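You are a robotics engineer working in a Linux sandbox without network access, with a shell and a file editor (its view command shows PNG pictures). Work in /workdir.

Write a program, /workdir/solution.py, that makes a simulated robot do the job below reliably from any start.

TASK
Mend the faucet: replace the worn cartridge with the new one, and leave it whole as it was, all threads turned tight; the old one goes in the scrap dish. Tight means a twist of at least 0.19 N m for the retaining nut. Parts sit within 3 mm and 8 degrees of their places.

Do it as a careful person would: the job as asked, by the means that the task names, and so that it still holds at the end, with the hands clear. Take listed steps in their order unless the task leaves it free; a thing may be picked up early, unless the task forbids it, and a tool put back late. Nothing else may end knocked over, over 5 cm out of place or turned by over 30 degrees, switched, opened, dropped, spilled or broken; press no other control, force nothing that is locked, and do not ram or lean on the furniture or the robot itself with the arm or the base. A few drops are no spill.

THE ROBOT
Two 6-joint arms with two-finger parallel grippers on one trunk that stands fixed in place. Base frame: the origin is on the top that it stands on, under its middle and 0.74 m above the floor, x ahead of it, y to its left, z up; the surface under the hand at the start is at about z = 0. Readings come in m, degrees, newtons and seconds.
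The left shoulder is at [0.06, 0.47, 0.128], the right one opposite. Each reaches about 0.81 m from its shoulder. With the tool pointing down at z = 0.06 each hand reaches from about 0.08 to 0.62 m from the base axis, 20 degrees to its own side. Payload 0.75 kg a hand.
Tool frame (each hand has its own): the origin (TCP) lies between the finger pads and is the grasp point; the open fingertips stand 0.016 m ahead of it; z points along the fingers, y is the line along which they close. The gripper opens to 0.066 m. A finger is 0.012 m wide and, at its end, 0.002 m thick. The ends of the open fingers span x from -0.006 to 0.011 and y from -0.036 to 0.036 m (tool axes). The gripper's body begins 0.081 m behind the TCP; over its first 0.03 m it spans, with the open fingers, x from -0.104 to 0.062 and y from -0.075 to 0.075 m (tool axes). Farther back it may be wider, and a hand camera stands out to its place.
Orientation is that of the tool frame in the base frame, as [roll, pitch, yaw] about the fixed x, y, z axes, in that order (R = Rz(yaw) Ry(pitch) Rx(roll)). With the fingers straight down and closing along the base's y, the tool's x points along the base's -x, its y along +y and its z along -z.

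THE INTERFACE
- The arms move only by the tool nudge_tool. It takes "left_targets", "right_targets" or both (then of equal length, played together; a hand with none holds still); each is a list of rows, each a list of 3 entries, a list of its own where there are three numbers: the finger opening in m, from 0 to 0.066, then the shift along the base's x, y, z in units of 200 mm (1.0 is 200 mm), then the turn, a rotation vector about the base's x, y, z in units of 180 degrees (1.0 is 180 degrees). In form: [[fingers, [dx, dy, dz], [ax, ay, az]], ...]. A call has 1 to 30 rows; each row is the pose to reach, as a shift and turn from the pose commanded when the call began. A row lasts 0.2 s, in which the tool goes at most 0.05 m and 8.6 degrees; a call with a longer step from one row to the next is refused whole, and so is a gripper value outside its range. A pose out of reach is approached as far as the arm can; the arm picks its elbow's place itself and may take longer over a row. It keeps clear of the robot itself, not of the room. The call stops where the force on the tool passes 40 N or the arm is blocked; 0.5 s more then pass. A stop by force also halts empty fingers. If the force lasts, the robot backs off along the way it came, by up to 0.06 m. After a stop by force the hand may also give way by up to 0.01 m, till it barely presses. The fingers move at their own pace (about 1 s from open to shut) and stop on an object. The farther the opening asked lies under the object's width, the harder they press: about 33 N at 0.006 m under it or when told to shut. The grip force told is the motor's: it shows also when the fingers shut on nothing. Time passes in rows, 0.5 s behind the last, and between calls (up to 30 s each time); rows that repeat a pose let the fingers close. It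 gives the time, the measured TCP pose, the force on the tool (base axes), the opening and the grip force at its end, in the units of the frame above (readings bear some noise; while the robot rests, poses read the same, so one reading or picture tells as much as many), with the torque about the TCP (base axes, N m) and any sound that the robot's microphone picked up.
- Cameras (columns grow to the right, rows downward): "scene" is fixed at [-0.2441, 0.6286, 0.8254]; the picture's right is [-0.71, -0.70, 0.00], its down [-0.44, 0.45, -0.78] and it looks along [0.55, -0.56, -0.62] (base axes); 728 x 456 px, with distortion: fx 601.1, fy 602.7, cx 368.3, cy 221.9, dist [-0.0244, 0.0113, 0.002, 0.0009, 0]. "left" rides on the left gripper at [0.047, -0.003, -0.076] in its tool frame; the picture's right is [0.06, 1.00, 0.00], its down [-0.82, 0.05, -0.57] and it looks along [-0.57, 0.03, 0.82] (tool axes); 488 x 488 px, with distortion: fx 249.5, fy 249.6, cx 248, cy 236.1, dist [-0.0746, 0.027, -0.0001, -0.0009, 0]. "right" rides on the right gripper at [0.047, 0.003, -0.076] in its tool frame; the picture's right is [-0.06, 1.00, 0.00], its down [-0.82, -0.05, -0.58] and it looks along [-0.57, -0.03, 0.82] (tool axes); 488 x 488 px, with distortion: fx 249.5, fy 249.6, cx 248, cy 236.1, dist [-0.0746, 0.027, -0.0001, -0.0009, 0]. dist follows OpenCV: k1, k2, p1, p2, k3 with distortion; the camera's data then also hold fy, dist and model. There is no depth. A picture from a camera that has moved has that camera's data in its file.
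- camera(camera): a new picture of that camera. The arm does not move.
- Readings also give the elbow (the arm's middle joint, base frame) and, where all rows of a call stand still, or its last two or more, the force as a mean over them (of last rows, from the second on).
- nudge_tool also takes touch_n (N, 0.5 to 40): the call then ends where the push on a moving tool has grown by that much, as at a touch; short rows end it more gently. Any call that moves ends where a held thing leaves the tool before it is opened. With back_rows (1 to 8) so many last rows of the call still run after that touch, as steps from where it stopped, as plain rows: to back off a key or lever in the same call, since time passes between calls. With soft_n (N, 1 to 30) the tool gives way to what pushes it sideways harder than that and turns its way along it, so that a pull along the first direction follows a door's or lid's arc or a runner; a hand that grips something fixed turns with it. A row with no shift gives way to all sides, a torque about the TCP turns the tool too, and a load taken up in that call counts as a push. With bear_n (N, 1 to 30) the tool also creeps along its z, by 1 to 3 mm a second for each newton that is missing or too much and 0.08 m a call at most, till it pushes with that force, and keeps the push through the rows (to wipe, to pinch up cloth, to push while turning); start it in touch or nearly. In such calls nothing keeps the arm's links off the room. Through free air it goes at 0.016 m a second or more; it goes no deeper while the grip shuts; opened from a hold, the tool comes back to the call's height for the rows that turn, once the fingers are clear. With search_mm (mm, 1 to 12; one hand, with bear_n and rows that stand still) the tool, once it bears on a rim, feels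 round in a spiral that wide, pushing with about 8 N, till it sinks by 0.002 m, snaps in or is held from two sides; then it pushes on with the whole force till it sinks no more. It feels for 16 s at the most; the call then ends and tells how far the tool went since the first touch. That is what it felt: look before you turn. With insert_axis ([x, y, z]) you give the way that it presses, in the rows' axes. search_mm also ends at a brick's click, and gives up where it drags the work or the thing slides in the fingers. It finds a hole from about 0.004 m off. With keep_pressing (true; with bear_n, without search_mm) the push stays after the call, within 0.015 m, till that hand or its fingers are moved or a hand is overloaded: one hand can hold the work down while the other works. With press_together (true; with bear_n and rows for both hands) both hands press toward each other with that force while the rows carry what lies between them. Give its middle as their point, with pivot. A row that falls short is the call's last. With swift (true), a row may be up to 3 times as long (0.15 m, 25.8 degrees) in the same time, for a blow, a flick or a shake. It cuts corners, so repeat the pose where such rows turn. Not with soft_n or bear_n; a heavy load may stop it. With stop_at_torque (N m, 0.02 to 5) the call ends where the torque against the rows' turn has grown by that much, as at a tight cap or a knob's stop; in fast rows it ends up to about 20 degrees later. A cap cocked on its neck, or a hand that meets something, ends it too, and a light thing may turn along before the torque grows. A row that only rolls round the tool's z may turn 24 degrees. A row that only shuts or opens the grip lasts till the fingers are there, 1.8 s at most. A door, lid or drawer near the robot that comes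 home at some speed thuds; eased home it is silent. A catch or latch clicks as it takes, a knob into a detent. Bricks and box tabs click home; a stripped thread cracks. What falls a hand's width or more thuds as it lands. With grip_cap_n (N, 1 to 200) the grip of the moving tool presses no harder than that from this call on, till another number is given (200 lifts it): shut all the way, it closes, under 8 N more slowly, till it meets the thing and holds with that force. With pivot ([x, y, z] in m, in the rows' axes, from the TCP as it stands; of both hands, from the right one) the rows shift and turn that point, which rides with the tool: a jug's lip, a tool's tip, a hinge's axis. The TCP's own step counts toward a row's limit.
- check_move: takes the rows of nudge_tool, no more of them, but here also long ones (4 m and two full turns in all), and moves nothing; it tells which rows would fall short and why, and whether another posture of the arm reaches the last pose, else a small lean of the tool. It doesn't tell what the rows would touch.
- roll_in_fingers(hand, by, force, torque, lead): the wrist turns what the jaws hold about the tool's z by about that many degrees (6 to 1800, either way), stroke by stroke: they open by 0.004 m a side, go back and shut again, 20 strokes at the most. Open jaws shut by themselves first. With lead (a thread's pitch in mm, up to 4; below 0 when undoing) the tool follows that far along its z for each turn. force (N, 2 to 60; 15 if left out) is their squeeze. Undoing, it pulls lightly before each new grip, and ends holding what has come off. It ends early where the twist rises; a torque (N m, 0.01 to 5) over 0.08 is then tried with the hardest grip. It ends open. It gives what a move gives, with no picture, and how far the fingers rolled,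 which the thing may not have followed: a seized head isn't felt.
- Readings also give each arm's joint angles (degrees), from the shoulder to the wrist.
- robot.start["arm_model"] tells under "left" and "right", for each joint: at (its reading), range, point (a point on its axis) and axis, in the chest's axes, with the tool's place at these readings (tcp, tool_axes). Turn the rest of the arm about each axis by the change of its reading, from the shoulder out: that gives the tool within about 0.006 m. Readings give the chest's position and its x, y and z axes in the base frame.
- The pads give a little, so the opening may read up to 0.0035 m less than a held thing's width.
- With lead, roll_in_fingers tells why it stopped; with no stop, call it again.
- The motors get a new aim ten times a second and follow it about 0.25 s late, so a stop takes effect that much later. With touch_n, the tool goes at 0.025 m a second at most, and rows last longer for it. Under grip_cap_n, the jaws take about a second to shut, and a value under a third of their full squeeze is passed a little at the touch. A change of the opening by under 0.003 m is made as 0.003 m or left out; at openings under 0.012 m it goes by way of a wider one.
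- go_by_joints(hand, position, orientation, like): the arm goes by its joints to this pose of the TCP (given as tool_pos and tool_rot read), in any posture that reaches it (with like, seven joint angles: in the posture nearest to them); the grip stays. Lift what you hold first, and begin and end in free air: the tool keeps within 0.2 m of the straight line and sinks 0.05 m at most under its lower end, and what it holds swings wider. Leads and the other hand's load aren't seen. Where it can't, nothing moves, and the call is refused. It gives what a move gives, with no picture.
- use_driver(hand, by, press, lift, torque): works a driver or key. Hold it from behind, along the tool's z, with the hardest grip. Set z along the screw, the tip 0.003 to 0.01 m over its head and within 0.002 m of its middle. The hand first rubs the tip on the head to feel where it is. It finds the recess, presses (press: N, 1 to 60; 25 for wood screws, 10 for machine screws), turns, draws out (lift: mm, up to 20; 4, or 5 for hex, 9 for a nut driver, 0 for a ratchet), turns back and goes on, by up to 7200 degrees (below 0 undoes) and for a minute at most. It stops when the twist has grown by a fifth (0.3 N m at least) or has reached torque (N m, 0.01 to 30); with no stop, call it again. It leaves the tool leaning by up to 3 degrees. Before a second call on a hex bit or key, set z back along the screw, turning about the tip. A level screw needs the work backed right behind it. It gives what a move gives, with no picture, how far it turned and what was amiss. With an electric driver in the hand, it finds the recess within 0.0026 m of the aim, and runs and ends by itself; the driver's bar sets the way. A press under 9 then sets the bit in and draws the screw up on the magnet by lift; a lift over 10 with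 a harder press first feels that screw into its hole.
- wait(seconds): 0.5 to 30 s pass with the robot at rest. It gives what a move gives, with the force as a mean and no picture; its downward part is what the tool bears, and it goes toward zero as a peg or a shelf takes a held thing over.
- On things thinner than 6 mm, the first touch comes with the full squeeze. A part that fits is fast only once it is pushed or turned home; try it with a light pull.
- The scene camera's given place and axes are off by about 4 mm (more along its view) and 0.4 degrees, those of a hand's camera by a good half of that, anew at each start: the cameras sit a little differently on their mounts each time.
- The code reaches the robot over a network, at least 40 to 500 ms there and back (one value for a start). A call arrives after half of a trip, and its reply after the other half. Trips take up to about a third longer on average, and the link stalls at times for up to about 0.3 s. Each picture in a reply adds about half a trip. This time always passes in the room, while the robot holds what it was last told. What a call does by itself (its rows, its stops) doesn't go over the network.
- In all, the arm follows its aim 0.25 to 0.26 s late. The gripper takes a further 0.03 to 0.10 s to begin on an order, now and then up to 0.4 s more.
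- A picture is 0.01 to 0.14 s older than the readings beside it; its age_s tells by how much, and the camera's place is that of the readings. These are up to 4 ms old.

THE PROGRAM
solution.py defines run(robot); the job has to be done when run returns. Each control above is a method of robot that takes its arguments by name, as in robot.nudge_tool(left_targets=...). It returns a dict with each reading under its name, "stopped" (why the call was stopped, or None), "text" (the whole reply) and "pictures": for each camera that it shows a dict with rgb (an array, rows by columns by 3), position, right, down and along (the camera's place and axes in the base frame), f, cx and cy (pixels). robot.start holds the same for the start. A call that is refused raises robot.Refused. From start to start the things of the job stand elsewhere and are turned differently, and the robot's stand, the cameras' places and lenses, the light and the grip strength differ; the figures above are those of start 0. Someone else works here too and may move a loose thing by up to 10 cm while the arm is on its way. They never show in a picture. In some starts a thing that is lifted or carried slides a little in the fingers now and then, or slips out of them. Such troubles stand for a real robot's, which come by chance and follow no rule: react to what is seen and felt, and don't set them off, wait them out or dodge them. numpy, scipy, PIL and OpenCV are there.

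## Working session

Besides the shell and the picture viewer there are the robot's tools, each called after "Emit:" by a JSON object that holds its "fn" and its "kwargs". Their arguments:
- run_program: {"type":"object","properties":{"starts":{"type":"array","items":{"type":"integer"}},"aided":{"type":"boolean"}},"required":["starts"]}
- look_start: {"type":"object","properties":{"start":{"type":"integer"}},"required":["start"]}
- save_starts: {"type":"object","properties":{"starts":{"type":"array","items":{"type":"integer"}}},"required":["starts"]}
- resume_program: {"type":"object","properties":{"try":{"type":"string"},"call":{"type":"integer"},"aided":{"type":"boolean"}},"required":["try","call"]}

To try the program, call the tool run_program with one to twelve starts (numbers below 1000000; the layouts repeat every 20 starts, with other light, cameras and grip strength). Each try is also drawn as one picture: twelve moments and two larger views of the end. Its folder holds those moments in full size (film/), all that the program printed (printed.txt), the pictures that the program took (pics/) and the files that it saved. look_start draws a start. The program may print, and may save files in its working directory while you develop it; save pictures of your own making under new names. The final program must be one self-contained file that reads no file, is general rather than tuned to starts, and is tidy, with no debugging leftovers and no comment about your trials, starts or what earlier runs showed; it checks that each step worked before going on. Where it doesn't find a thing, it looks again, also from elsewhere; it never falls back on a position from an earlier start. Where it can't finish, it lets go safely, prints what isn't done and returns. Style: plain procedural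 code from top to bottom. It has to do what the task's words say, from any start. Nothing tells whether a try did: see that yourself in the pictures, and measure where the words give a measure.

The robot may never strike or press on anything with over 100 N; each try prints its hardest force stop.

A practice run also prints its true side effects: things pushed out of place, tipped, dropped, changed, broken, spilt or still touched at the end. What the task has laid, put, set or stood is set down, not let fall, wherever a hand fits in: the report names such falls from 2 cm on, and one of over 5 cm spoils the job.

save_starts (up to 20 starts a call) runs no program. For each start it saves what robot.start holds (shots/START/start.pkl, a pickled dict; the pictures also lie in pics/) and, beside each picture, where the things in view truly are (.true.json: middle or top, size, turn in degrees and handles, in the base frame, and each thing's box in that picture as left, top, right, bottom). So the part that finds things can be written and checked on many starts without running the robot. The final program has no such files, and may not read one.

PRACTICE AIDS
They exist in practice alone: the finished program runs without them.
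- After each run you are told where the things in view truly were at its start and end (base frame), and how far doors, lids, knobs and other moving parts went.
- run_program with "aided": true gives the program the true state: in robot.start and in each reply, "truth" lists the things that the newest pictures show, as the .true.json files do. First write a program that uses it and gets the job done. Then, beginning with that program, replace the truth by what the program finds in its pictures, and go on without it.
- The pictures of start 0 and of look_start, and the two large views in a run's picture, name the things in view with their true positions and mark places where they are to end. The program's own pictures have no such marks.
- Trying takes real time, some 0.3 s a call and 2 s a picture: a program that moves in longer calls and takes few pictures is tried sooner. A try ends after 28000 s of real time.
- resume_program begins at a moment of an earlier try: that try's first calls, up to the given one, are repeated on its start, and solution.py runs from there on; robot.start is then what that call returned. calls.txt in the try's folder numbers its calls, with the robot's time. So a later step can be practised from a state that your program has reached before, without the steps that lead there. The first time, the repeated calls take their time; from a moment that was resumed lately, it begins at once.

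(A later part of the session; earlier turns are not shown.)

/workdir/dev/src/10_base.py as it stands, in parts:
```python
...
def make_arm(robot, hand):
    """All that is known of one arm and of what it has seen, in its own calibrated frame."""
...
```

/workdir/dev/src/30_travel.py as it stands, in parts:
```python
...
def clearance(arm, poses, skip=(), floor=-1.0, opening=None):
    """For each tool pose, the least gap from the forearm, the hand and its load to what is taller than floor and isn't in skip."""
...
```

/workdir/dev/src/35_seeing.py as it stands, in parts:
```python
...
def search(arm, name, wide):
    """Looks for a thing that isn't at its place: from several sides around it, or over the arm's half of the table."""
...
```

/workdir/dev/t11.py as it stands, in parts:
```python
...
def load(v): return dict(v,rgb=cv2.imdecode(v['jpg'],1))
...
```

```bash
cd /workdir/dev; cat src/20_vision.py src/25_things.py src/35_seeing.py
```

```text
# ---------------------------------------------------------------- finding things by their edges

def circle(radius, z, count=48):
    """Samples of an edge, in each row a point, the edge's direction and how far it lies aside as a round side's outline."""
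    a = np.arange(count) * 2 * np.pi / count
    return np.c_[radius * np.cos(a), radius * np.sin(a), np.full(count, z), -np.sin(a), np.cos(a), 0 * a, 0 * a]


def stroke(start, end, count=6, aside=0.0):
    way = np.subtract(end, start)
    return np.c_[start + np.outer((np.arange(count) + 0.5) / count, way), np.tile([*way / np.linalg.norm(way), aside], (count, 1))]


def outline(radius, foot, top, count):
    return np.vstack([stroke([0, 0, foot], [0, 0, top], count, side * radius) for side in (1, -1)])


def rectangle(x, y, z, count=6):
    corners = np.array([[x, y, z], [-x, y, z], [-x, -y, z], [x, -y, z]])
    return np.vstack([stroke(corners[i - 1], corners[i], count) for i in range(4)])


def shifted(model, x, y, z):
    return model + [x, y, z, 0, 0, 0, 0]


def edges(view, blur):
    """Edge strength against its surroundings, as a vector of twice the edge's angle."""
    if blur not in view:
        image = cv2.GaussianBlur(np.sqrt(view["rgb"].astype(np.float32) + 6), (0, 0), blur)
        gx, gy = cv2.Sobel(image, -1, 1, 0), cv2.Sobel(image, -1, 0, 1)
        twice = np.dstack([(gy * gy - gx * gx).sum(2), -2 * (gx * gy).sum(2)])
        strength = np.sqrt(np.linalg.norm(twice, axis=2)) + 1e-6
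        view[blur] = twice / (strength * (cv2.GaussianBlur(strength, (0, 0), 2 * blur + 1) + 1.0 / blur))[..., None]
    return view[blur]


def agreement(views, model, rots, places, blur):
    """How well the model's edges lie on the pictures' edges, for many poses at once."""
    middles = model[:, :3] @ np.swapaxes(rots, -1, -2) + places[:, None]
    points, ways, total = middles, model[:, 3:6] @ np.swapaxes(rots, -1, -2), 0
    for view in views:
        if model[:, 6].any():
            aside = np.cross(ways, middles - view["pos"])
            points = middles + aside * model[:, 6:] / np.linalg.norm(aside, axis=2, keepdims=True)
        pixels = project(view, points)
        dx, dy = np.moveaxis(project(view, points + 0.0005 * ways) - pixels, -1, 0)
        seen = cv2.remap(edges(view, blur), pixels.astype(np.float32), None, cv2.INTER_LINEAR)
        total = total + ((seen[..., 0] * (dx * dx - dy * dy) + seen[..., 1] * 2 * dx * dy) / (dx * dx + dy * dy + 1e-9)).mean(1)
    return total / len(views)


def fit(views, model, pose, spread, axes=np.eye(3)):
    """The best pose near the given one, and its score. spread: the likely shift along and turn about the axes."""
    rng = np.random.default_rng(0)
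    mean, shape = np.zeros(6), np.eye(6)
    for blur in (2.0, 2.0, 1.2, 1.2, 0.7, 0.7, 0.7, 0.7):
        draws = mean + rng.normal(size=(300, 6)) @ shape
        steps = draws * spread
        rots = Rotation.from_rotvec(steps[:, 3:] @ axes.T).as_matrix() @ pose[0]
        places = pose[1] + steps[:, :3] @ axes.T
        scores = agreement(views, model, rots, places, blur)
        best = np.argsort(0.004 * (draws ** 2 * (np.array(spread) > 0)).sum(1) - scores)[:20]
        mean, shape = draws[best].mean(0), 1.2 * np.linalg.cholesky(np.cov(draws[best].T) + 1e-4 * np.eye(6)).T
    return (rots[best[0]], places[best[0]]), scores[best[0]]


def grid(middle, half, step):
    across = np.arange(-half, half + step / 2, step)
    return np.array([[x, y, 0] for x in across for y in across]) + middle


def scan(views, model, places, step, yaws, tilt=0, loose=False):
    """The best pose with this tilt among these places and yaws, and its score; if loose, any height and tilt near them."""
    rots = [yawed(yaw) @ turn([0, np.radians(tilt), 0]) for yaw in yaws]
    scores = np.array([np.concatenate([agreement(views, model, rot, some, 400 * step)
                                       for some in np.array_split(places, len(places) // 1000 + 1)]) for rot in rots])
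    spread, found = [step / 2, step / 2, step * loose, 0.1 * loose, 0.1 * loose, np.radians(np.ptp(yaws[:2])) / 2], []
    for _ in range(4):
        i, j = np.unravel_index(scores.argmax(), scores.shape)
        found.append(fit(views, model, (rots[i], places[j]), spread))
        scores[max(i - 1, 0):i + 2, np.linalg.norm(places - places[j], axis=1) < 2.5 * step] = -1
    return max(found, key=lambda pair: pair[1])


# ---------------------------------------------------------------- the things, each from the middle of its foot

# The faucet's parts from the bottom up, and the height at which each one sits.
SEATS = {"cartridge": 0.105, "ring": 0.145, "nut": 0.123, "shroud": 0.126, "handle": 0.169}
THREAD = 0.0046      # how much higher the nut sits on the start of its thread
BLOCK = 0.0305       # the height of the block that the faucet stands on
DISH = 0.004         # the height of the dish's floor
SOCKET = np.vstack([circle(0.0215, 0.128), circle(0.018, 0.128)])
NECK = np.vstack([circle(0.012, 0.0596, 32), rectangle(0.0057, 0.0037, 0.0843)])
EDGES = {
    "faucet": shifted(rectangle(0.1193, 0.0644, BLOCK, 12), -0.05, 0, 0),
    "dish": rectangle(0.0637, 0.0535, 0.027, 10),
    "card": np.vstack([stroke([-0.2115, y, z], [0.2115, y, z], 14) for y, z in [(-0.097, 0), (0.047, 0.265)]]
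                      + [stroke([x, -0.097, 0], [x, 0.047, 0.265], 10) for x in (-0.2115, 0.2115)]),
    "cartridge": np.vstack([circle(0.0175, 0.0402), circle(0.0122, 0.041, 24), NECK]),
    "ring": np.vstack([circle(0.0194, 0.008), circle(0.0125, 0.0075, 32)]),
    "nut": np.vstack([circle(0.0255, 0.0325), circle(0.0127, 0.032, 32)]),
    "shroud": np.vstack([circle(0.0288, 0.0337), circle(0.0135, 0.032, 32)]),
    "handle": np.vstack([circle(0.013, 0.028), circle(0.0158, 0.0245, 16),
                         stroke([-0.0725, 0.008, 0.0358], [-0.0725, -0.008, 0.0358])]
                        + [stroke([-0.02, y, 0.0268], [-0.0725, y, 0.0358], 14) for y in (0.008, -0.008)]
                        + [shifted(circle(0.002, 0.0282, 8), 0, y, 0) for y in (0.00295, -0.00295)])}

# The edges of parts that lean, lie or stand on their heads, by their tilt.
LEANING = -28
WHOLE_CARTRIDGE = np.vstack([circle(0.0175, 0, 16), circle(0.0175, 0.04, 24), circle(0.012, 0.0596, 16), outline(0.0175, 0, 0.04, 16),
                             outline(0.012, 0.041, 0.0596, 8), outline(0.0055, 0.062, 0.084, 8)])
TILTED = {
    **{(name, tilt): EDGES[name] for name in SEATS for tilt in (0, LEANING)},
    ("cartridge", LEANING): WHOLE_CARTRIDGE,
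    ("cartridge", 90): WHOLE_CARTRIDGE,
    ("nut", 90): np.vstack([circle(0.025, 0, 32), circle(0.025, 0.0325, 32), outline(0.025, 0, 0.0325, 16)]),
    ("nut", 180): np.vstack([circle(0.0255, 0), circle(0.0222, 0, 32), circle(0.0127, 0.031, 24)]),
    ("shroud", 90): np.vstack([circle(0.0295, 0, 32), circle(0.0295, 0.033, 32), outline(0.0295, 0, 0.033, 16)]),
    ("shroud", 180): np.vstack([circle(0.029, 0), circle(0.0135, 0.032, 32)])}

FIXED = ("table", "robot", "side walls")

# The room that things take, as upright rounded boxes: x, y, half length, half width, rounding, top.
BOXES = {
    "table": [[0, 0, 1, 1, 0, 0]],
    "robot": [[0, 0, 0, 0, 0.03, 1], [0, 0, 0, 0, 0.06, 0.1], [0.06, 0.47, 0, 0, 0.1, 0.15], [0.06, -0.47, 0, 0, 0.1, 0.15]],
    "side walls": [[0, -0.7, 1, 0.1, 0, 1], [0, 0.7, 1, 0.1, 0, 1]],
    "wall behind the card": [[0.51, 0, 0.4, 1, 0, 1]],
    "faucet": [[-0.05, 0, 0.12, 0.065, 0, BLOCK], [0, 0, 0, 0, 0.027, 0.129], [-0.08, 0, 0.06, 0, 0.012, 0.125]],
    "dish": [[0.063 * s, 0, 0, 0.055, 0.003, 0.028] for s in (1, -1)] + [[0, 0.053 * s, 0.065, 0, 0.003, 0.028] for s in (1, -1)],
    "card": [[0, 0.012 * i, 0.212, 0.097 - 0.012 * i, 0, 0.0442 * (i + 1)] for i in range(6)],
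    "scrap": [[0, 0, 0, 0, 0.03, 0.09]],
    "spare": [[0, 0, 0, 0, 0.021, 0.084]],
    "cartridge": [[0, 0, 0, 0, 0.021, 0.04], [0, 0, 0, 0, 0.012, 0.084]],
    "ring": [[0, 0, 0, 0, 0.02, 0.008]],
    "nut": [[0, 0, 0, 0, 0.026, 0.033]],
    "shroud": [[0, 0, 0, 0, 0.03, 0.034]],
    "handle": [[0, 0, 0, 0, 0.016, 0.028], [-0.035, 0, 0, 0, 0.016, 0.034], [-0.062, 0, 0, 0, 0.016, 0.039]]}

# The room that half a hand takes, as balls in the tool frame: x, y, z, radius, share of the opening in y.
BALLS = np.array([[0.002, 0.003, 0.008, 0.009, 0.5], [0, 0.008, -0.015, 0.018, 0.5], [0, 0.012, -0.045, 0.028, 0.5],
                  [0, 0.055, -0.083, 0.025, 0], [0, 0, -0.085, 0.03, 0], [0.047, 0, -0.08, 0.016, 0],
                  [-0.06, 0, -0.12, 0.03, 0], [-0.098, 0, -0.11, 0.03, 0], [0, 0, -0.13, 0.045, 0], [0, 0, -0.19, 0.045, 0]])

# The tool's leans against a part, the handiest first, and the tilt at which each one can put the part down.
LEANS = {35: 0, 55: 0, 0: 0, -35: 0, 75: 90, -75: -90, 90: 90, -90: -90, 110: 90, -110: -90, -125: -90, 145: 90,
         180: 180, 160: 180, -160: 180}
ANY_WAY = [180, 150, 210, 120, 240, 90, 270, 60, 300, 30, 330, 0]
PADS = 0.006         # how far ahead of the TCP the pads hold a part


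def grips(height, opening, width, yaws=ANY_WAY, leans=None):
    """Ways to take a part at a height on its axis: the tool's pose in its frame, the fingers' opening, their width when shut."""
    return [dict(pose=(down(yaw, lean), UP * height - PADS * down(yaw, lean)[:, 2]), lean=lean, straight=not leans,
                 opening=opening, width=width) for lean in leans or [0] for yaw in yaws]


# Straight grips are for taking parts off and putting them on, slanted ones for fetching them and standing them up.
STRAIGHT = {"handle": grips(0.014, 0.055, 0.0278, [180, 0]), "shroud": grips(0.017, OPEN, 0.0572), "nut": grips(0.017, OPEN, 0.0496),
            "ring": grips(0.0118, 0.06, 0.038), "cartridge": grips(0.074, 0.04, 0.007, [180, 0])}
SLANTED = {"handle": grips(0.014, 0.055, 0.0278, [180, 0], LEANS), "shroud": grips(0.017, OPEN, 0.0572, leans=LEANS),
           "nut": grips(0.017, OPEN, 0.0496, leans=LEANS), "ring": grips(0.0118, 0.06, 0.038, leans=LEANS),
           "cartridge": grips(0.057, 0.055, 0.0226, leans=LEANS) + grips(0.009, 0.06, 0.034, leans=[75, -75, 90, -90, 110, -110])}


def edges_of(name, rot):
    """The edges of a thing that is turned like this, without those of its underside."""
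    tilts = [tilt for part, tilt in TILTED if part == name]
    model = TILTED[name, min(tilts, key=lambda tilt: abs(abs(tilt) - tilt_of(rot)))] if tilts else EDGES[name]
    return model[model[:, :2] @ rot[2, :2] > -0.008] if tilt_of(rot) > 45 else model


def upright(pose):
    return tilt_of(pose[0]) < 10


def foot_height(name, tilt):
    """How high the middle of a tilted part's foot is over what the part rests on."""
    radius, height = {"cartridge": (0.0175, 0)}.get(name, BOXES[name][0][4:])
    return radius * abs(np.sin(np.radians(tilt))) + height * max(-np.cos(np.radians(tilt)), 0)


def in_dish(arm, places):
    rot, pos = arm["things"]["dish"]
    return (abs((places - pos) @ rot)[..., :2] < [0.06, 0.05]).all(-1)


def ground(arm, places):
    """How high over the table a part rests at these places."""
    rot, pos = arm["things"]["faucet"]
    return BLOCK * (abs((places - pos) @ rot + [0.05, 0, 0])[..., :2] < [0.12, 0.065]).all(-1) + DISH * in_dish(arm, places)


def untried(arm, places, radius):
    """Those of the places that aren't near one where a part wasn't found or couldn't be put down."""
    for place in arm["shunned"]:
        places = places[np.linalg.norm((places - place)[:, :2], axis=1) > radius]
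    return places


def off_axis(arm, place):
    """How far a place is from the faucet's axis."""
    return np.linalg.norm((place - arm["things"]["faucet"][1])[:2])


def seat(arm, name):
    """Where a part sits on the faucet, or is to be put on it."""
    return raised(arm["things"]["faucet"], arm["stack"].get(name, SEATS[name] + THREAD * (name == "nut")))


def pose_of(arm, name):
    return seat(arm, name) if name in arm["stack"] else arm["things"][name]


def faucet_top(arm):
    """The edges that show on top of the faucet as it now stands: those of the topmost part, and all."""
    if not arm["stack"]:
        return SOCKET, SOCKET
    name, height = list(arm["stack"].items())[-1]
    own = shifted(EDGES[name], 0, 0, height)
    return own, own if name in ("cartridge", "handle") else np.vstack([own, shifted(NECK, 0, 0, SEATS["cartridge"])])


def top_of(arm, name):
    """How high a thing reaches; for the faucet, with the parts that are on it."""
    own = pose_of(arm, name)[1][2] + max(box[5] for box in BOXES[name])
    return max([own] + [top_of(arm, part) for part in arm["stack"] if name == "faucet"])


# ---------------------------------------------------------------- keeping track of the things

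HOME = (0.30, -0.42, 0.28, 0, 0)
SURVEY = [(0.28, -0.38, 0.27, -30, -10), (0.26, -0.27, 0.27, 20, 0), (0.30, -0.18, 0.27, 0, 0),
          (0.27, -0.06, 0.26, 10, 10), (0.18, -0.06, 0.26, 60, -10), (0.19, -0.14, 0.26, 90, 10),
          (0.30, -0.10, 0.26, 140, -10), (0.34, -0.27, 0.25, 100, -15), (0.30, -0.31, 0.16, 50, 0),
          (0.26, -0.33, 0.15, -10, -5)]

# How each thing is searched for: the grid's step, the turns from its last yaw, and the score that counts as seen.
SEARCH = {"faucet": (0.008, np.arange(-180, 180, 6), 0.35), "dish": (0.008, np.arange(-90, 90, 10), 0.4),
          "card": (0.01, np.arange(-30, 31, 3), 0.25), "cartridge": (0.003, np.arange(-75, 90, 30), 0.42),
          "ring": (0.004, np.zeros(1), 0.5), "nut": (0.004, np.zeros(1), 0.5), "shroud": (0.004, np.zeros(1), 0.5),
          "handle": (0.004, np.arange(-180, 180, 8), 0.45)}


def swing(arm, pose):
    """Goes by the joints to a pose, high over everything."""
    play(arm, sweep(arm, joints(arm), solve(arm, pose)))


def survey(arm):
    """Looks over the arm's half of the table and calibrates the arm on what it sees."""
    views = []
    for place in SURVEY:
        swing(arm, own_side(arm, *place))
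        views.append(look(arm))
    if calibrate(arm, views)[0] < 100:
        raise RuntimeError("the %s camera sees too little to calibrate its arm" % arm["hand"])
    for name in FIXED:
        arm["things"][name] = np.eye(3), UP * arm["table"]
    return views


def spot(arm, views, name, near, half, yaw=-90):
    """The likeliest pose of an upright thing that the views show around a place."""
    step, turns, _ = SEARCH[name]
    model = np.vstack([EDGES[name][::2], faucet_top(arm)[1][::6]]) if name == "faucet" else EDGES[name][::2]
    return scan(views, model, grid([near[0], near[1], arm["table"]], half, step), step, yaw + turns)[0]


def spot_loose(arm, views, name, near, half):
    """The likeliest pose and score of a part that may stand, lean or lie anywhere around a place, or hang on the faucet."""
    step, turns, _ = SEARCH[name]
    places, found = grid([near[0], near[1], arm["table"]], half, step), [((np.eye(3), near), 0.0)]
    places[:, 2] += ground(arm, places)
    places = places[distance(arm, places + UP * 0.01, arm["things"].keys() - {name}) > 0.004]
    props = distance(arm, places + UP * 0.01, ("dish", "faucet")) < 0.035
    on_faucet = [grid(seat(arm, name)[1] + UP * height, 0.016, step) for height in np.arange(-step, 0.04, step)]
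    for tilt in [tilt for part, tilt in TILTED if part == name]:
        feet = places[props | (tilt != LEANING)] + UP * foot_height(name, tilt)
        feet = np.vstack([feet] + on_faucet * int(tilt < 90 and off_axis(arm, near) < 1.5 * half))
        feet = untried(arm, feet, 0.02) if tilt else feet
        if len(feet):
            model, yaws = edges_of(name, turn([0, np.radians(tilt), 0]))[::2], np.arange(0, 360, 10) if tilt % 180 else turns
            pose, score = scan(views, model, feet, step, yaws, tilt, tilt == LEANING)
            if tilt != LEANING or 14 < tilt_of(pose[0]) < 50:
                found.append((pose, score * (0.85 if tilt == LEANING else 1)))
    return max(found, key=lambda pair: pair[1])


def sight(arm, name, views, spread):
    """Corrects a thing's pose from close views, its height too if there are several; tells whether it is there."""
    pose = arm["things"][name]
    own = model = edges_of(name, pose[0])
    twist, enough = np.radians(np.ptp(SEARCH[name][1][:2])) / 2 * spread / 0.004, SEARCH[name][2]
    if name == "faucet":
        pose = fit(views, model, pose, [spread, spread, 0, 0, 0, 5 * spread])[0][0], pose[1]
        (own, model), twist = faucet_top(arm), 0
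    elif not upright(pose):
        twist, enough, spread = 20 * spread, 0.35, spread + 0.002
    pose, _ = fit(views, model, pose, [spread, spread, spread * (len(views) > 1), 0, 0, twist])
    there = agreement(views, own, pose[0], pose[1][None], 0.7)[0] >= enough
    if there:
        arm["things"][name] = pose
    elif not upright(pose):
        arm["shunned"].append(pose[1])
    return there


def look_from(arm, viewpoints):
    """A view from each viewpoint, which is a list of poses: from the first of them that the hand can get to."""
    views = [look(arm)]
    for poses in viewpoints:
        pose = next((pose for pose in poses if room(arm, pose) > MARGIN and route(arm, pose)), None)
        if pose:
            travel(arm, pose)
            views.append(look(arm))
    return views[1:] or views


def best_views(views, place):
    """The three views that show a place nearest to their middle, over the fingers."""
    return sorted(views, key=lambda view: np.linalg.norm(project(view, place) - view["lens"][:2, 2] * [1, 0.75]))[:3]


def search(arm, name, wide):
    """Looks for a thing that isn't at its place: from several sides around it, or over the arm's half of the table."""
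    (rot, place), middle = pose_of(arm, name), np.array([0.3, 0.4 * arm["points"][0][1], 0.0])
    if wide:
        views = look_from(arm, [[own_side(arm, *viewpoint)] for viewpoint in SURVEY[:8]])
    else:
        views = look_from(arm, [[within_reach(arm, (down(yaw), (place + share * (middle - place)) * [1, 1, 0] + yawed(yaw) @ [-0.05, 0, 0.28]))
                                 for share in np.arange(0, 1.1, 0.2)] for yaw in bearing(arm, place) + np.array([70, -10, -100])])
    if name not in SEATS:
        arm["things"][name] = spot(arm, views, name, *((middle, 0.4) if wide else (place, 0.16)), yaw_of(rot))
        return
    if off_axis(arm, place) < 0.08:
        faucet = arm["things"]["faucet"]
        arm["things"]["faucet"] = spot(arm, views, "faucet", faucet[1], 0.04, yaw_of(faucet[0]))
    if wide:
        tiles = [tile for tile in grid(middle, 0.32, 0.16) if tile[0] < 0.6]
        pose, score = max((spot_loose(arm, best_views(views, tile), name, tile, 0.08) for tile in tiles), key=lambda pair: pair[1])
    else:
        pose, score = spot_loose(arm, views, name, place, 0.2)
    if score < 0.55 and not wide:
        return search(arm, name, wide=True)
    if upright(pose) and off_axis(arm, pose[1]) < 0.004 and abs(pose[1][2] - seat(arm, name)[1][2]) < 0.01:
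        arm["stack"][name] = seat(arm, name)[1][2] - arm["things"]["faucet"][1][2]
        arm["things"].pop(name, None)
    else:
        arm["stack"].pop(name, None)
        arm["things"][name] = pose


def visit(arm, name, viewpoint):
    """Goes to the pose that viewpoint() gives and finds the thing from there, searching where it has moved."""
    for searches in range(3):
        if searches:
            search(arm, name, wide=searches > 1)
        travel(arm, viewpoint())
        view = look(arm)
        if sight(arm, name, [view], 0.004):
            return view
    raise RuntimeError("the %s isn't found" % name)
```

```bash
cd /workdir/dev; cat ../solution.py | head -70; cat harness.py; cat ed.py; cat stub.py
```

```text
import sys,re,pickle; sys.path.insert(0,'/workdir/dev')
import harness as H, numpy as np
from harness import G
globals().update({k:v for k,v in G.items() if k[0]!='_' and k not in('run','print')})
def run(robot):
    arm=make_arm(robot,'right'); arm['things']['robot']=np.eye(3),np.zeros(3); rng=np.random.default_rng(0); out=[]
    rot0,pos0=read_pose(robot.start,'right')
    while len(out)<700:
        sh=rng.random()<0.5; a=rng.uniform(-0.3,1.6) if sh else rng.uniform(-1.7,0.6); d=rng.uniform(0.1,0.26) if sh else rng.uniform(0.06,0.2)
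        pos=np.array([0.06*sh+d*np.cos(a),-0.47*sh+d*np.sin(a),rng.choice([0.02,0.02,0.05,0.08,0.15,0.23,0.28])]); pose=down(rng.uniform(-180,180),rng.choice([0,0,0,35,-35,55])),pos
        q=solve(arm,pose); gap=clearance(arm,[pose])[0]
        if q is None or not -0.02<gap<0.04 or elbow_out(q)>ELBOW: continue
        path=[forward(arm,x)[:2] for x in np.linspace(arm['q'],q,5)[1:]]
        r=robot.check_move(right_targets=[[0.066,((p-pos0)/0.2).tolist(),(turn_between(R,rot0)/np.pi).tolist()] for R,p in path])
        out.append((sh,pose,q,gap,r['text']))
    pickle.dump(out,open('chk.pkl','wb'))
"""Development: runs the source with a log of what it does."""
import sys,glob,pickle,traceback,os,time,zlib
import numpy as np, cv2
G={}
for _f in sorted(glob.glob('/workdir/dev/src/*.py')): exec(compile(open(_f).read(),_f,'exec'),G)
np.set_printoptions(precision=1,suppress=True,linewidth=220)
S=dict(n=0,depth=0,views=[],fits=[],truth={},arms={},robot=None)
STATES={}
FAULTS=[]
S['phase']=[]
LOG=open('log.txt','w')
def say(*a): print('%4d'%S['n'],' '*S['depth'],*a,file=LOG,flush=True)
class Spy:
    def __init__(s,robot): s._r=robot; s.start=robot.start; s.Refused=robot.Refused; s.seen(robot.start)
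    def seen(s,r):
        for t in r.get('truth') or []:
            if 'centre' not in t: continue
            old=S['truth'].get(t['name']); S['truth'][t['name']]=t
            a=[a for a in S['arms'].values() if a['held'] and a['held'] in t['name'] and a['hand']+'_tool_pos' in r and np.linalg.norm(np.subtract(r[a['hand']+'_tool_pos'],t['centre']))<0.085]
            if a:
                a=a[0]; h=a['hand']; R,p=G['forward'](a,G['inverse'](a,G['read_pose'](r,h),np.radians(r[h+'_joint angles'])[G['JOINTS']])+a['offset'])[:2]
                tl=np.degrees(np.arccos(min(1,(R@a['in hand'][0])[2,2]))); now=np.array([(p[2]-t['centre'][2])*1000,abs(t['tilt']-tl)]); last=S.get('rel')
                if tl<4 and (last is None or last[0]!=t['name'] or abs(now-last[1]).max()>2.2):
                    say('    H',t['name'],'below TCP %.1f'%now[0],'tilt',t['tilt'],'z',t['foot_top_z'][0],'w %.1f'%(1000*r[h+'_width']),'SLID' if last and last[0]==t['name'] else ''); S['rel']=t['name'],now
                continue
            if old and (np.linalg.norm(np.subtract(old['centre'],t['centre']))>0.0015 or abs(old['tilt']-t['tilt'])>1 or abs(old['yaw']-t['yaw'])>1.5):
                say('    T',t['name'],t['centre'],t['yaw'],t['tilt'],t['foot_top_z'])
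    def fault(s,k):
        h='right' if 'right_targets' in k else 'left'; a=S['arms'][h]; rows=k[h+'_targets']
        if not a['held']: S['way']=0; return
        name,way,when=FAULTS[0]
        if a['held']!=name or len(k)>1 or when not in S['phase']: return
        steps=S.get('way',0)+np.cumsum(0.2*np.linalg.norm(np.diff([[0,0,0]]+[r[1] for r in rows],axis=0),axis=1)); S['way']=steps[-1]
        if steps[-1]<way or len(rows)<4: return
        i=min(int(np.argmax(steps>=way)),25); FAULTS.pop(0); rows=[list(r) for r in (rows+rows[-1:]*4)[:i+4]]
        for r in rows[i:i+3]: r[0]=min(0.066,a['width']+0.009)
        rot0,pos0,_=G['forward'](a,a['aim']); r=s._r.nudge_tool(**{h+'_targets':rows}); s.seen(r)
        R,p=G['read_pose'](r,h); d=(p-pos0)/0.2-rows[-1][1]; t=G['turn_between'](R,G['turn'](np.pi*np.array(rows[-1][2]))@rot0)/np.pi
        r=dict(s._r.nudge_tool(**{h+'_targets':[[0,d.tolist(),t.tolist()]]*6})); S['n']+=1
        r['stopped']='injected slip of the '+name; return r
    def __getattr__(s,name):
        f=getattr(s._r,name)
        def g(**k):
            STATES[S['n']]=pickle.dumps({h:dict(a,robot=None,reply=None) for h,a in S['arms'].items()})
            r=s.fault(k) if name=='nudge_tool' and FAULTS else None
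            if r is None: r=f(**k)
            S['n']+=1; s.seen(r)
            if r.get('stopped'): say('    STOP',r['stopped'])
            if r.get('heard'): say('    HEARD',r['heard'])
            return r
        return g
def pose(p): return '%s y%.1f t%s'%(p[1]*1000,G['yaw_of'](p[0]),np.degrees(p[0][:2,2]))
def state(a):
    h=a['hand']; r=a['reply']
    return '%s F%s Mz %.2f w %.1f'%(pose(G['tool'](a)),np.array(r[h+'_ft_force']),r[h+'_moment'][2],r[h+'_width']*1000)
def short(x):
    if isinstance(x,str): return x
    if isinstance(x,(bool,np.bool_)): return str(x)
    if isinstance(x,(int,float)): return '%.4g'%x
    if isinstance(x,tuple) and len(x)==2 and isinstance(x[0],np.ndarray) and x[0].shape==(3,3): return pose(x)
    if isinstance(x,tuple) and all(isinstance(k,(int,float)) for k in x): return str(x)
    return ''
def wrap(name,before=False,after=True):
    if name not in G: return
    f=G[name]
    def g(*a,**k):
        head=name+'('+', '.join(filter(None,map(short,a)))+')'
        if before: say(head,a[0]['hand']); S['depth']+=1
        S['phase'].append(name)
        try: r=f(*a,**k)
        finally: S['depth']-=before; S['phase'].pop()
        if after: say(head,'->',short(r),state(a[0]))
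        return r
    G[name]=g
for n in 'pick park mount scrap tighten unscrew snap_on put_on search set_down survey take_off free_hand fetch'.split(): wrap(n,True,False)
for n in 'travel settle fingers lower roll lift_clear'.split(): wrap(n)
G['print']=lambda *a:(print(*a),say('!!',*a))
def _look(arm,f=G['look']):
    v=f(arm); v['k']=len(S['views']); S['views'].append(dict({k:v[k] for k in ('q','dist','lens','rot','pos')},jpg=cv2.imencode('.png',v['rgb'])[1],n=S['n'],hand=arm['hand'],tool=G['tool'](arm),held=arm['held'],inhand=arm.get('in hand'),truth=dict(S['truth']))); return v
G['look']=_look
quiet=[0]
def _fit(views,model,p,spread,*a,f=G['fit'],**k):
    r=f(views,model,p,spread,*a,**k)
    if not quiet[0]:
        say('  fit#%d v%s'%(len(S['fits']),[v['k'] for v in views]),len(model),'%.2f'%r[1],pose(r[0]),'d',(r[0][1]-p[1])*1000,'%.1f'%(G['yaw_of'](r[0][0]@p[0].T))); S['fits'].append(([v['k'] for v in views],model,p,r,spread))
    return r
G['fit']=_fit
def _sight(arm,name,views,spread,f=G['sight']):
    r=f(arm,name,views,spread); p=arm['things'][name] if r else S['fits'][-1][3][0]
    say('  SIGHT',name,list(arm['stack'])[-1:] if name=='faucet' else '',len(views),bool(r),'%.2f'%G['agreement'](views,G['faucet_top'](arm)[0] if name=='faucet' else G['edges_of'](name,p[0]),p[0],p[1][None],0.7)[0]); return r
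G['sight']=_sight
def _scan(views,model,*a,f=G['scan'],**k):
    quiet[0]=1; t=time.time(); r=f(views,model,*a,**k); quiet[0]=0
    say('  scan#%d v%s'%(len(S['fits']),[v['k'] for v in views]),len(model),'%.2f'%r[1],pose(r[0]),'%.1fs'%(time.time()-t)); S['fits'].append(([v['k'] for v in views],model,r[0],r,None)); return r
G['scan']=_scan
def _cal(arm,views,f=G['calibrate']):
    r=f(arm,views); say('  calibrate',r,np.degrees(arm['offset']),arm['mount'][3:]*1000,'table %.1f'%(arm['table']*1000))
    for v in views: S['views'][v['k']].update(rot=v['rot'],pos=v['pos'])
    return r
G['calibrate']=_cal
def _go(arm,*a,f=G['let_go']):
    S['rel']=None; return f(arm,*a)
G['let_go']=_go
def _arm(robot,hand,f=G['make_arm']):
    S['arms'][hand]=f(robot,hand); return S['arms'][hand]
G['make_arm']=_arm
cv2.setNumThreads(1)
def _lower(arm,p,press,f=G['lower']):
    if press>0.004:
        T=S['truth']; n=[t for k,t in T.items() if arm['held'] in k and 'worn' not in k and 'old' not in k]; b=T.get('faucet body')
        v=G['look'](arm); n=[t for k,t in T.items() if arm['held'] in k and 'worn' not in k]
        if n and b:
            n=n[0]; a=np.radians(b['yaw']); ax=np.array(b['centre'][:2])+0.05*np.array([np.cos(a),np.sin(a)]); c=np.array(n['centre'][:2])
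            if arm['held']=='handle': a=np.radians(n['yaw']); c=c+0.029*np.array([np.cos(a),np.sin(a)])
            R,tp=G['tool'](arm); R=G['yawed'](b['yaw']-G['yaw_of'](arm['things']['faucet'][0]))@R; est=G['chain'](G['tool'](arm),arm['in hand'])
            say('  ENTRY',arm['held'],'v%d'%v['k'],'true off',1000*R[:2,:2].T@(c-ax),'est',1000*R[:2,:2].T@(est[1]-p[1])[:2],'inhand',1000*arm['in hand'][1],'dyaw %.1f'%((n['yaw']-b['yaw']+180)%360-180),'tilt',n['tilt'],'z %.1f est %.1f'%(1000*n['foot_top_z'][0],1000*(est[1][2]-arm['things']['faucet'][1][2])))
    return f(arm,p,press)
G['lower']=_lower
def restore(robot,run,n):
    L=pickle.load(open(glob.glob('/workdir/runs/%s*'%run)[0]+'/log.pkl','rb')); S['arms']=pickle.loads(L['states'][n]); S['n']=n
    for a in S['arms'].values(): a['robot']=robot; G['note'](a,robot.start)
    return S['arms']['right'],S['arms']['left']
def run(robot,job=None):
    t=time.time()
    try: (job or G['run'])(Spy(robot)); say('END'); [say('  F',t['name'],t['centre'],t['yaw'],t['tilt'],t['foot_top_z']) for t in S['truth'].values()]
    except Exception as e: say(traceback.format_exc()); print('FAILED',repr(e))
    print('calls',S['n'],'real %.0f s'%(time.time()-t))
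    pickle.dump(dict(views=S['views'],fits=S['fits'],states=STATES,arms={h:dict(a,robot=None,reply=None) for h,a in S['arms'].items()}),open('log.pkl','wb'))
def sub(f,a,b):
    s=open('/workdir/dev/src/'+f).read(); assert s.count(a)==1,(f,a,s.count(a)); open('/workdir/dev/src/'+f,'w').write(s.replace(a,b))
def between(f,a,b,new):
    s=open('/workdir/dev/src/'+f).read(); i=s.index(a); j=s.index(b,i) if b else len(s); open('/workdir/dev/src/'+f,'w').write(s[:i]+new+s[j:])
B,V,T,R,S,H,N,J='10_base.py 20_vision.py 25_things.py 30_travel.py 35_seeing.py 40_handling.py 45_nut.py 50_job.py'.split()
import sys; sys.path.insert(0,'/workdir/dev')
from harness import run
```

```bash
cd /workdir/dev; python - <<'E'
import pickle, numpy as np, re, collections
d=pickle.load(open('../runs/043_start0/chk.pkl','rb'))
print(len(d))
c=collections.Counter(re.sub(r'[-0-9.]+','#',t[4])[:200] for t in d)
for k,v in c.most_common(20): print(v,k)
E
```

```text
700
523 every row is in reach
98 right hand would fall short: row # (row #: joint # at its end (# is at the shoulder); short by # m and # degrees; another posture of the arm reaches the last pose)
41 right hand would fall short: row # (row #: the arm would meet the robot's body; short by # m and # degrees; no clear posture reaches the last pose from here; it does with the tool turned by [#, #, #] 
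21 right hand would fall short: row # (row #: the arm would meet the robot's body; short by # m and # degrees; no clear posture reaches the last pose from here)
11 right hand would fall short: row #, # (row #: joint # at its end (# is at the shoulder); short by # m and # degrees; another posture of the arm reaches the last pose)
3 right hand would fall short: row # (row #: the arm would meet the robot's body; short by # m and # degrees; another posture of the arm reaches the last pose)
1 right hand would fall short: row #, # (row #: joint # at its end (# is at the shoulder); short by # m and # degrees; no clear posture reaches the last pose from here; it does with the tool turned by [
1 right hand would fall short: row # (row #: joint # at its end (# is at the shoulder); short by # m and # degrees; no clear posture reaches the last pose from here; it does with the tool turned by [#, 
1 right hand would fall short: row # (row #: joint #, # at its end (# is at the shoulder); short by # m and # degrees; another posture of the arm reaches the last pose)
```

```bash
cd /workdir/dev; python - <<'E'
import pickle, numpy as np, re, collections
np.set_printoptions(precision=3,suppress=True,linewidth=200)
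d=pickle.load(open('../runs/043_start0/chk.pkl','rb'))
print(collections.Counter(re.search(r'joint ([0-9, ]+) at',t[4]).group(1) for t in d if 'at its end' in t[4]))
for t in [t for t in d if 'at its end' in t[4]][:14]: print(t[0],np.degrees(t[2]).round(0),t[4][28:130])
print()
bad=[t for t in d if "robot's body" in t[4]]
for sh,pose,q,gap,text in sorted(bad,key=lambda t:(t[0],t[3])):
    p=pose[1]-np.array([0.06,-0.47,0])*sh
    print(int(sh),'gap %.3f'%gap,'d %.3f z %.2f'%(np.hypot(*p[:2]),p[2]),'lean %.0f'%np.degrees(np.arccos(-pose[0][2,2])),np.degrees(q).round(0),re.search(r'short by [^;]*',text).group(0))
E
```

```text
Counter({'6': 108, '5': 3, '5, 6': 1})
False [  75.   59.   38.   45.  116. -121.]  row 4 (row 4: joint 5 at its end (1 is at the shoulder); short by 0.062 m and 107.0 degrees; another 
False [ 99.  -1. 113. -38.  58. -96.]  row 4 (row 4: joint 6 at its end (1 is at the shoulder); short by 0.03 m and 60.0 degrees; another po
False [  93.    4.  114.   -0.   62. -146.]  row 4 (row 4: joint 6 at its end (1 is at the shoulder); short by 0.019 m and 35.0 degrees; another p
False [  82.   16.   58.   -0.  106. -124.]  row 4 (row 4: joint 6 at its end (1 is at the shoulder); short by 0.027 m and 57.0 degrees; another p
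False [  83.    9.   79.   -0.   93. -153.]  row 4 (row 4: joint 6 at its end (1 is at the shoulder); short by 0.014 m and 30.0 degrees; another p
False [  86.   22.   67.  -25.   66. -133.]  row 4 (row 4: joint 6 at its end (1 is at the shoulder); short by 0.025 m and 39.0 degrees; another p
True [  44.  -22.  142.   -0.   60. -148.]  row 4 (row 4: joint 6 at its end (1 is at the shoulder); short by 0.009 m and 34.0 degrees; another p
False [  87.   36.   76.   -0.   68. -158.]  row 3, 4 (row 3: joint 6 at its end (1 is at the shoulder); short by 0.039 m and 63.0 degrees; no cle
False [100.   1. 134. -55.  32. -86.]  row 4 (row 4: joint 6 at its end (1 is at the shoulder); short by 0.028 m and 45.0 degrees; another p
False [  71.   60.   48.   45.  104. -124.]  row 4 (row 4: joint 5 at its end (1 is at the shoulder); short by 0.06 m and 103.0 degrees; another p
False [108.  10. 130. -63.  18. -93.]  row 3, 4 (row 3: joint 6 at its end (1 is at the shoulder); short by 0.041 m and 59.0 degrees; anothe
False [  88.   11.  118.   -0.   50. -132.]  row 4 (row 4: joint 6 at its end (1 is at the shoulder); short by 0.024 m and 48.0 degrees; another p
False [  88.   20.   62.   -0.   98. -127.]  row 4 (row 4: joint 6 at its end (1 is at the shoulder); short by 0.03 m and 54.0 degrees; another po
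False [  71.   25.   71.   51.  106. -109.]  row 4 (row 4: joint 5 at its end (1 is at the shoulder); short by 0.061 m and 135.0 degrees; another 

0 gap -0.020 d 0.069 z 0.08 lean 0 [89. 28. 79.  0. 74. 21.] short by 0.009 m and 1.0 degrees
0 gap -0.020 d 0.080 z 0.02 lean 55 [  72.   30.  107.   83.   46. -126.] short by 0.022 m and 3.0 degrees
0 gap -0.020 d 0.069 z 0.02 lean 0 [90. 37. 74.  0. 68. 56.] short by 0.015 m and 1.0 degrees
0 gap -0.019 d 0.070 z 0.08 lean 35 [ 85.  11. 112.  22.  24. 147.] short by 0.008 m and 1.0 degrees
0 gap -0.019 d 0.085 z 0.05 lean 0 [ 91.  17. 103.  -0.  60. -66.] short by 0.031 m and 8.0 degrees
0 gap -0.018 d 0.070 z 0.08 lean 0 [90. 33. 70. -0. 77.  2.] short by 0.012 m and 1.0 degrees
0 gap -0.018 d 0.125 z 0.08 lean 55 [115.  33.  88. -29. 107. 149.] short by 0.082 m and 16.0 degrees
0 gap -0.018 d 0.066 z 0.02 lean 35 [78. 40. 77. 27. 86. 46.] short by 0.026 m and 2.0 degrees
0 gap -0.018 d 0.076 z 0.02 lean 35 [101.  10. 130. -63.  19.  87.] short by 0.03 m and 4.0 degrees
0 gap -0.018 d 0.078 z 0.02 lean 35 [  86.   12.  126.   57.   34. -102.] short by 0.024 m and 4.0 degrees
0 gap -0.018 d 0.072 z 0.05 lean 55 [  78.   14.  129.  118.   28. -140.] short by 0.014 m and 2.0 degrees
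0 gap -0.018 d 0.075 z 0.08 lean 0 [ 98.  13. 102.   0.  65.  39.] short by 0.02 m and 2.0 degrees
0 gap -0.017 d 0.103 z 0.02 lean 0 [ 98.  15. 113.  -0.  52. -19.] short by 0.048 m and 8.0 degrees
0 gap -0.017 d 0.077 z 0.02 lean 55 [  73.   23.  123.  102.   39. -138.] short by 0.022 m and 3.0 degrees
0 gap -0.017 d 0.112 z 0.15 lean 0 [100.   3. 102.  -0.  76. -13.] short by 0.011 m and 2.0 degrees
0 gap -0.016 d 0.074 z 0.15 lean 0 [ 99.  10.  93.  -0.  78. -26.] short by 0.035 m and 7.0 degrees
0 gap -0.016 d 0.079 z 0.02 lean 0 [ 90.  22. 102.   0.  57. 124.] short by 0.009 m and 0.0 degrees
0 gap -0.016 d 0.080 z 0.02 lean 0 [ 90.  22. 101.   0.  57. 128.] short by 0.009 m and 1.0 degrees
0 gap -0.016 d 0.082 z 0.02 lean 0 [ 89.  23. 100.   0.  57. 119.] short by 0.007 m and 0.0 degrees
0 gap -0.016 d 0.062 z 0.02 lean 55 [  72.   45.   78.   55.   80. -123.] short by 0.026 m and 5.0 degrees
0 gap -0.015 d 0.082 z 0.08 lean 0 [ 96.  12. 103.  -0.  65. -52.] short by 0.041 m and 9.0 degrees
0 gap -0.015 d 0.071 z 0.02 lean 55 [  81.   16.  136.  106.   42. -147.] short by 0.043 m and 6.0 degrees
0 gap -0.012 d 0.061 z 0.05 lean 35 [ 79.  15. 114.  48.  38.  92.] short by 0.012 m and 2.0 degrees
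0 gap -0.009 d 0.079 z 0.02 lean 55 [  83.   14.  140.  150.   31. -165.] short by 0.036 m and 6.0 degrees
0 gap -0.006 d 0.083 z 0.15 lean 0 [ 93.   9.  94.  -0.  77. -67.] short by 0.008 m and 2.0 degrees
0 gap 0.000 d 0.098 z 0.23 lean 0 [ 99.   3.  85.  -0.  91. -26.] short by 0.006 m and 1.0 degrees
1 gap -0.020 d 0.131 z 0.02 lean 35 [ 20.  -4. 150.  22.  65.  21.] short by 0.042 m and 5.0 degrees
1 gap -0.019 d 0.175 z 0.02 lean 55 [ 74.   6. 155. -51.  65. 163.] short by 0.024 m and 11.0 degrees
1 gap -0.019 d 0.153 z 0.02 lean 0 [  8. -23. 157.   0.  46.  63.] short by 0.023 m and 4.0 degrees
1 gap -0.018 d 0.136 z 0.05 lean 35 [  20.  -11.  148.   22.   73. -154.] short by 0.04 m and 18.0 degrees
1 gap -0.018 d 0.129 z 0.05 lean 35 [-22. -10. 148.  19.  74.  23.] short by 0.029 m and 7.0 degrees
1 gap -0.018 d 0.156 z 0.05 lean 35 [129. -14. 152. -31.  67. 142.] short by 0.024 m and 6.0 degrees
1 gap -0.017 d 0.146 z 0.05 lean 35 [ 38. -12. 149.  26.  71.  31.] short by 0.029 m and 3.0 degrees
1 gap -0.017 d 0.194 z 0.02 lean 35 [ -40.  -24.  168.   63.   34. -114.] short by 0.017 m and 3.0 degrees
1 gap -0.016 d 0.148 z 0.08 lean 0 [ 22. -35. 150.   0.  65.  60.] short by 0.006 m and 1.0 degrees
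1 gap -0.013 d 0.166 z 0.02 lean 0 [  2. -20. 155.   0.  45.  99.] short by 0.01 m and 3.0 degrees
1 gap -0.013 d 0.218 z 0.02 lean 55 [ -57.    1.  166.   86.   55. -164.] short by 0.015 m and 5.0 degrees
1 gap -0.012 d 0.130 z 0.05 lean 35 [  13.   -9.  146.   17.   75. -160.] short by 0.038 m and 18.0 degrees
1 gap -0.012 d 0.175 z 0.02 lean 55 [130.   8. 153. -48.  67. 162.] short by 0.027 m and 11.0 degrees
1 gap -0.012 d 0.152 z 0.02 lean 35 [ 77.  -5. 150. -28.  63. -28.] short by 0.023 m and 11.0 degrees
1 gap -0.012 d 0.152 z 0.08 lean 35 [-41. -17. 146.  25.  78.  36.] short by 0.004 m and 2.0 degrees
1 gap -0.011 d 0.164 z 0.05 lean 0 [-16. -27. 152.  -0.  55. -69.] short by 0.008 m and 1.0 degrees
1 gap -0.010 d 0.187 z 0.05 lean 35 [-48. -25. 160.  46.  52.  63.] short by 0.006 m and 4.0 degrees
1 gap -0.009 d 0.116 z 0.15 lean 55 [-104.  -47.  159.   37.  109. -136.] short by 0.022 m and 16.0 degrees
1 gap -0.009 d 0.116 z 0.02 lean 35 [  1.  -2. 147.   9.  69.   9.] short by 0.021 m and 2.0 degrees
1 gap -0.009 d 0.104 z 0.08 lean 35 [ 68. -14. 143.   3.  86.   3.] short by 0.029 m and 6.0 degrees
1 gap -0.009 d 0.153 z 0.15 lean 55 [  -9.  -51.  160.   50.   96. -118.] short by 0.005 m and 2.0 degrees
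1 gap -0.007 d 0.135 z 0.05 lean 55 [  22.    8.  140.   21.   85. -166.] short by 0.036 m and 19.0 degrees
1 gap -0.006 d 0.174 z 0.02 lean 0 [ 37. -19. 153.   0.  45.  87.] short by 0.006 m and 1.0 degrees
1 gap -0.006 d 0.113 z 0.15 lean 35 [ -2. -70. 155.  35. 101.  83.] short by 0.003 m and 1.0 degrees
1 gap -0.005 d 0.171 z 0.02 lean 0 [ 43. -19. 154.   0.  45. 108.] short by 0.016 m and 3.0 degrees
1 gap -0.005 d 0.118 z 0.08 lean 35 [ 50. -12. 141.  -6.  85.  -8.] short by 0.02 m and 5.0 degrees
1 gap -0.004 d 0.173 z 0.02 lean 35 [114.  -6. 152. -36.  58. -35.] short by 0.015 m and 8.0 degrees
1 gap -0.004 d 0.132 z 0.05 lean 35 [ -24.   -7.  144.   14.   76. -163.] short by 0.024 m and 11.0 degrees
1 gap -0.003 d 0.207 z 0.02 lean 55 [ 80.   4. 161. -70.  59. 162.] short by 0.021 m and 8.0 degrees
1 gap -0.003 d 0.151 z 0.02 lean 55 [ -37.   13.  143.   30.   76. -165.] short by 0.012 m and 6.0 degrees
1 gap -0.002 d 0.148 z 0.08 lean 35 [ 68. -13. 142. -21.  80. 152.] short by 0.01 m and 4.0 degrees
1 gap -0.002 d 0.167 z 0.02 lean 55 [ 67.  11. 146. -38.  72. 163.] short by 0.008 m and 4.0 degrees
1 gap -0.001 d 0.136 z 0.02 lean 35 [ 63.  -0. 145. -15.  69. -15.] short by 0.015 m and 5.0 degrees
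1 gap -0.001 d 0.164 z 0.02 lean 0 [ 40. -21. 155.   0.  46. 128.] short by 0.025 m and 6.0 degrees
1 gap -0.001 d 0.211 z 0.05 lean 55 [139.  -7. 161. -67.  62. 150.] short by 0.005 m and 2.0 degrees
1 gap 0.002 d 0.169 z 0.02 lean 0 [  11.  -20.  154.   -0.   45. -124.] short by 0.004 m and 2.0 degrees
1 gap 0.012 d 0.175 z 0.02 lean 0 [ -8. -18. 153.   0.  45.  50.] short by 0.005 m and 1.0 degrees
1 gap 0.012 d 0.161 z 0.02 lean 35 [ 34.   1. 144.  22.  67.  22.] short by 0.004 m and 0.0 degrees
1 gap 0.013 d 0.170 z 0.02 lean 0 [ 32. -19. 154.  -0.  45. -44.] short by 0.009 m and 2.0 degrees
```

```bash
cd /workdir/dev; cat > t17.py <<'E'
import pickle, numpy as np, re, glob, itertools
G={}
for f in sorted(glob.glob('/workdir/dev/src/*.py')): exec(compile(open(f).read(),f,'exec'),G)
globals().update(G)
np.set_printoptions(precision=3,suppress=True,linewidth=200)
class Rb: start=pickle.load(open('/workdir/shots/0/start.pkl','rb'))
arm=make_arm(Rb,'right'); arm['things']['robot']=np.eye(3),np.zeros(3)
d=[t for t in pickle.load(open('../runs/043_start0/chk.pkl','rb')) if 'at its end' not in t[4]]
for sh in (1,0):
    D=[t for t in d if t[0]==sh]; bad=np.array(["body" in t[4] for t in D]); poses=[t[1] for t in D]; res=[]
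    if sh:
        for r,top,x in itertools.product(np.arange(0.06,0.135,0.005),np.arange(0.05,0.25,0.015),(0.04,0.05,0.06,0.07)):
            BOXES['robot']=[[x,-0.47,0,0,r,top]]; g=clearance(arm,poses)
            res.append(((bad&(g>TIGHT)).sum()*8+(~bad&(g<=TIGHT)).sum(),(bad&(g>TIGHT)).sum(),(~bad&(g<=TIGHT)).sum(),round(r,3),round(top,3),x))
    else:
        for r1,r2,top in itertools.product(np.arange(0.02,0.06,0.005),np.arange(0.04,0.08,0.005),np.arange(0.02,0.2,0.02)):
            BOXES['robot']=[[0,0,0,0,r1,1],[0,0,0,0,r2,top]]; g=clearance(arm,poses)
            res.append(((bad&(g>TIGHT)).sum()*8+(~bad&(g<=TIGHT)).sum(),(bad&(g>TIGHT)).sum(),(~bad&(g<=TIGHT)).sum(),round(r1,3),round(r2,3),round(top,3)))
    print(sh,len(D),bad.sum())
    for r in sorted(res)[:8]: print([float(x) for x in r])
E
python t17.py; ls /workdir/shots | head -3
```

```text
1 213 39
[43.0, 3.0, 19.0, 0.12, 0.08, 0.06]
[46.0, 3.0, 22.0, 0.13, 0.08, 0.05]
[50.0, 3.0, 26.0, 0.125, 0.08, 0.06]
[50.0, 4.0, 18.0, 0.135, 0.08, 0.04]
[53.0, 3.0, 29.0, 0.135, 0.08, 0.05]
[54.0, 4.0, 22.0, 0.115, 0.08, 0.07]
[55.0, 3.0, 31.0, 0.12, 0.095, 0.06]
[55.0, 5.0, 15.0, 0.125, 0.08, 0.05]
0 375 26
[58.0, 3.0, 34.0, 0.02, 0.05, 0.1]
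[60.0, 2.0, 44.0, 0.02, 0.055, 0.1]
[71.0, 2.0, 55.0, 0.02, 0.06, 0.1]
[75.0, 4.0, 43.0, 0.02, 0.045, 0.12]
[76.0, 4.0, 44.0, 0.02, 0.07, 0.06]
[76.0, 6.0, 28.0, 0.02, 0.045, 0.1]
[78.0, 3.0, 54.0, 0.02, 0.05, 0.12]
[79.0, 4.0, 47.0, 0.025, 0.055, 0.06]
0
1
10
```

```bash
cd /workdir; ls runs | tail -12; grep -n -i "out of reach\|short" runs/041_start140/calls.txt | head -10; cat dev/lg.sh; grep -l "out of reach" runs/0[34]*/calls.txt
```

```text
040_start134
040_start135
040_start136
040_start137
041_start138
041_start139
041_start140
041_start141
041_start142
041_start143
042_start140
043_start0
#!/bin/bash
# lg.sh RUN FROM TO
awk -v a=$2 -v b=$3 '$1+0>=a && $1+0<=b' /workdir/runs/$1*/log.txt | grep -v "travel\|lift_clear\|fingers(0\.\|free_hand\|lower(" | sed 's/ F\[.*w / w /; s/  */ /g' | cut -c1-${4:-140}
```

```bash
cd /workdir; ls runs/042_start140 runs/041_start140; head -5 runs/041_start140/calls.txt | cut -c1-300; cat runs/042_start140/printed.txt | cut -c1-900 | head -30
```

```text
runs/041_start140:
calls.txt
film
film.png
log.pkl
log.txt
pics
printed.txt
solution.py

runs/042_start140:
calls.txt
film
film.png
log.txt
printed.txt
solution.py
1 1.3 s nudge_tool
2 3.3 s nudge_tool
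3 3.7 s camera
4 6.3 s nudge_tool
5 6.7 s camera
dict_keys(['stopped', 'text', 'right hand would fall short', 'pictures'])
0.14 20 [ 20. -26. 159.   0.  47.  -0.] right hand would fall short: row 3 (row 3: the arm would meet the robot's body; short by 0.01 m and 0.0 degrees; another posture of the arm reaches the last pose)
0.14 110 [ 20. -26. 159.  -0.  47. -90.] right hand would fall short: row 3 (row 3: the arm would meet the robot's body; short by 0.081 m and 0.0 degrees; no clear posture reaches the last pose from here)
0.14 -70 [ 20. -26. 159.   0.  47.  90.] right hand would fall short: row 3 (row 3: the arm would meet the robot's body; short by 0.082 m and 0.0 degrees; no clear posture reaches the last pose from here)
0.14 180 [  20.  -26.  159.   -0.   47. -160.] right hand would fall short: row 3 (row 3: the arm would meet the robot's body; short by 0.027 m and 0.0 degrees; no clear posture reaches the last pose from here; it does with the tool turned by [-11.0, 11.0, 0.0] degrees about t
0.16 20 [ 20. -21. 156.   0.  45.  -0.] every row is in reach
0.16 110 [ 20. -21. 156.  -0.  45. -90.] right hand would fall short: row 3 (row 3: the arm would meet the robot's body; short by 0.05 m and 0.0 degrees; no clear posture reaches the last pose from here; it does with the tool turned by [-5.0, 14.0, 0.0] degrees about the
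0.16 -70 [ 20. -21. 156.   0.  45.  90.] right hand would fall short: row 3 (row 3: the arm would meet the robot's body; short by 0.052 m and 0.0 degrees; no clear posture reaches the last pose from here; it does with the tool turned by [-5.0, 14.0, 0.0] degrees about th
0.16 180 [  20.  -21.  156.   -0.   45. -160.] every row is in reach
0.18 20 [ 20. -17. 152.   0.  44.  -0.] every row is in reach
0.18 110 [ 20. -17. 152.  -0.  44. -90.] every row is in reach
0.18 -70 [ 20. -17. 152.   0.  44.  90.] every row is in reach
0.18 180 [  20.  -17.  152.   -0.   44. -160.] every row is in reach
0.2 20 [ 20. -13. 149.   0.  44.  -0.] every row is in reach
0.2 110 [ 20. -13. 149.  -0.  44. -90.] every row is in reach
0.2 -70 [ 20. -13. 149.   0.  44.  90.] every row is in reach
0.2 180 [  20.  -13.  149.   -0.   44. -160.] every row is in reach
clock: 511.6
left_tool_pos: [0.2965, 0.4165, 0.2791]
left_tool_rot: [-179.0, -0.5, -177.6]
left_ft_force: [0.8, -0.5, 0.5]
left_moment: [0.02, 0.04, -0.01]
left_width: 0.0546
left_grip_force: 0.0
left_joint angles: [11.8, -21.1, 0.0, 101.7, 1.2, 99.8, 14.4]
left_elbow: [0.0081, 0.481, 0.429]
right_tool_pos: [0.2054, -0.4076, 0.0449]
right_tool_rot: [178.0, 2.0, -125.4]
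right_ft_force: [1.1, 0.1, 5.5]
right_moment: [-0.1, 0.14, 0.14]
```

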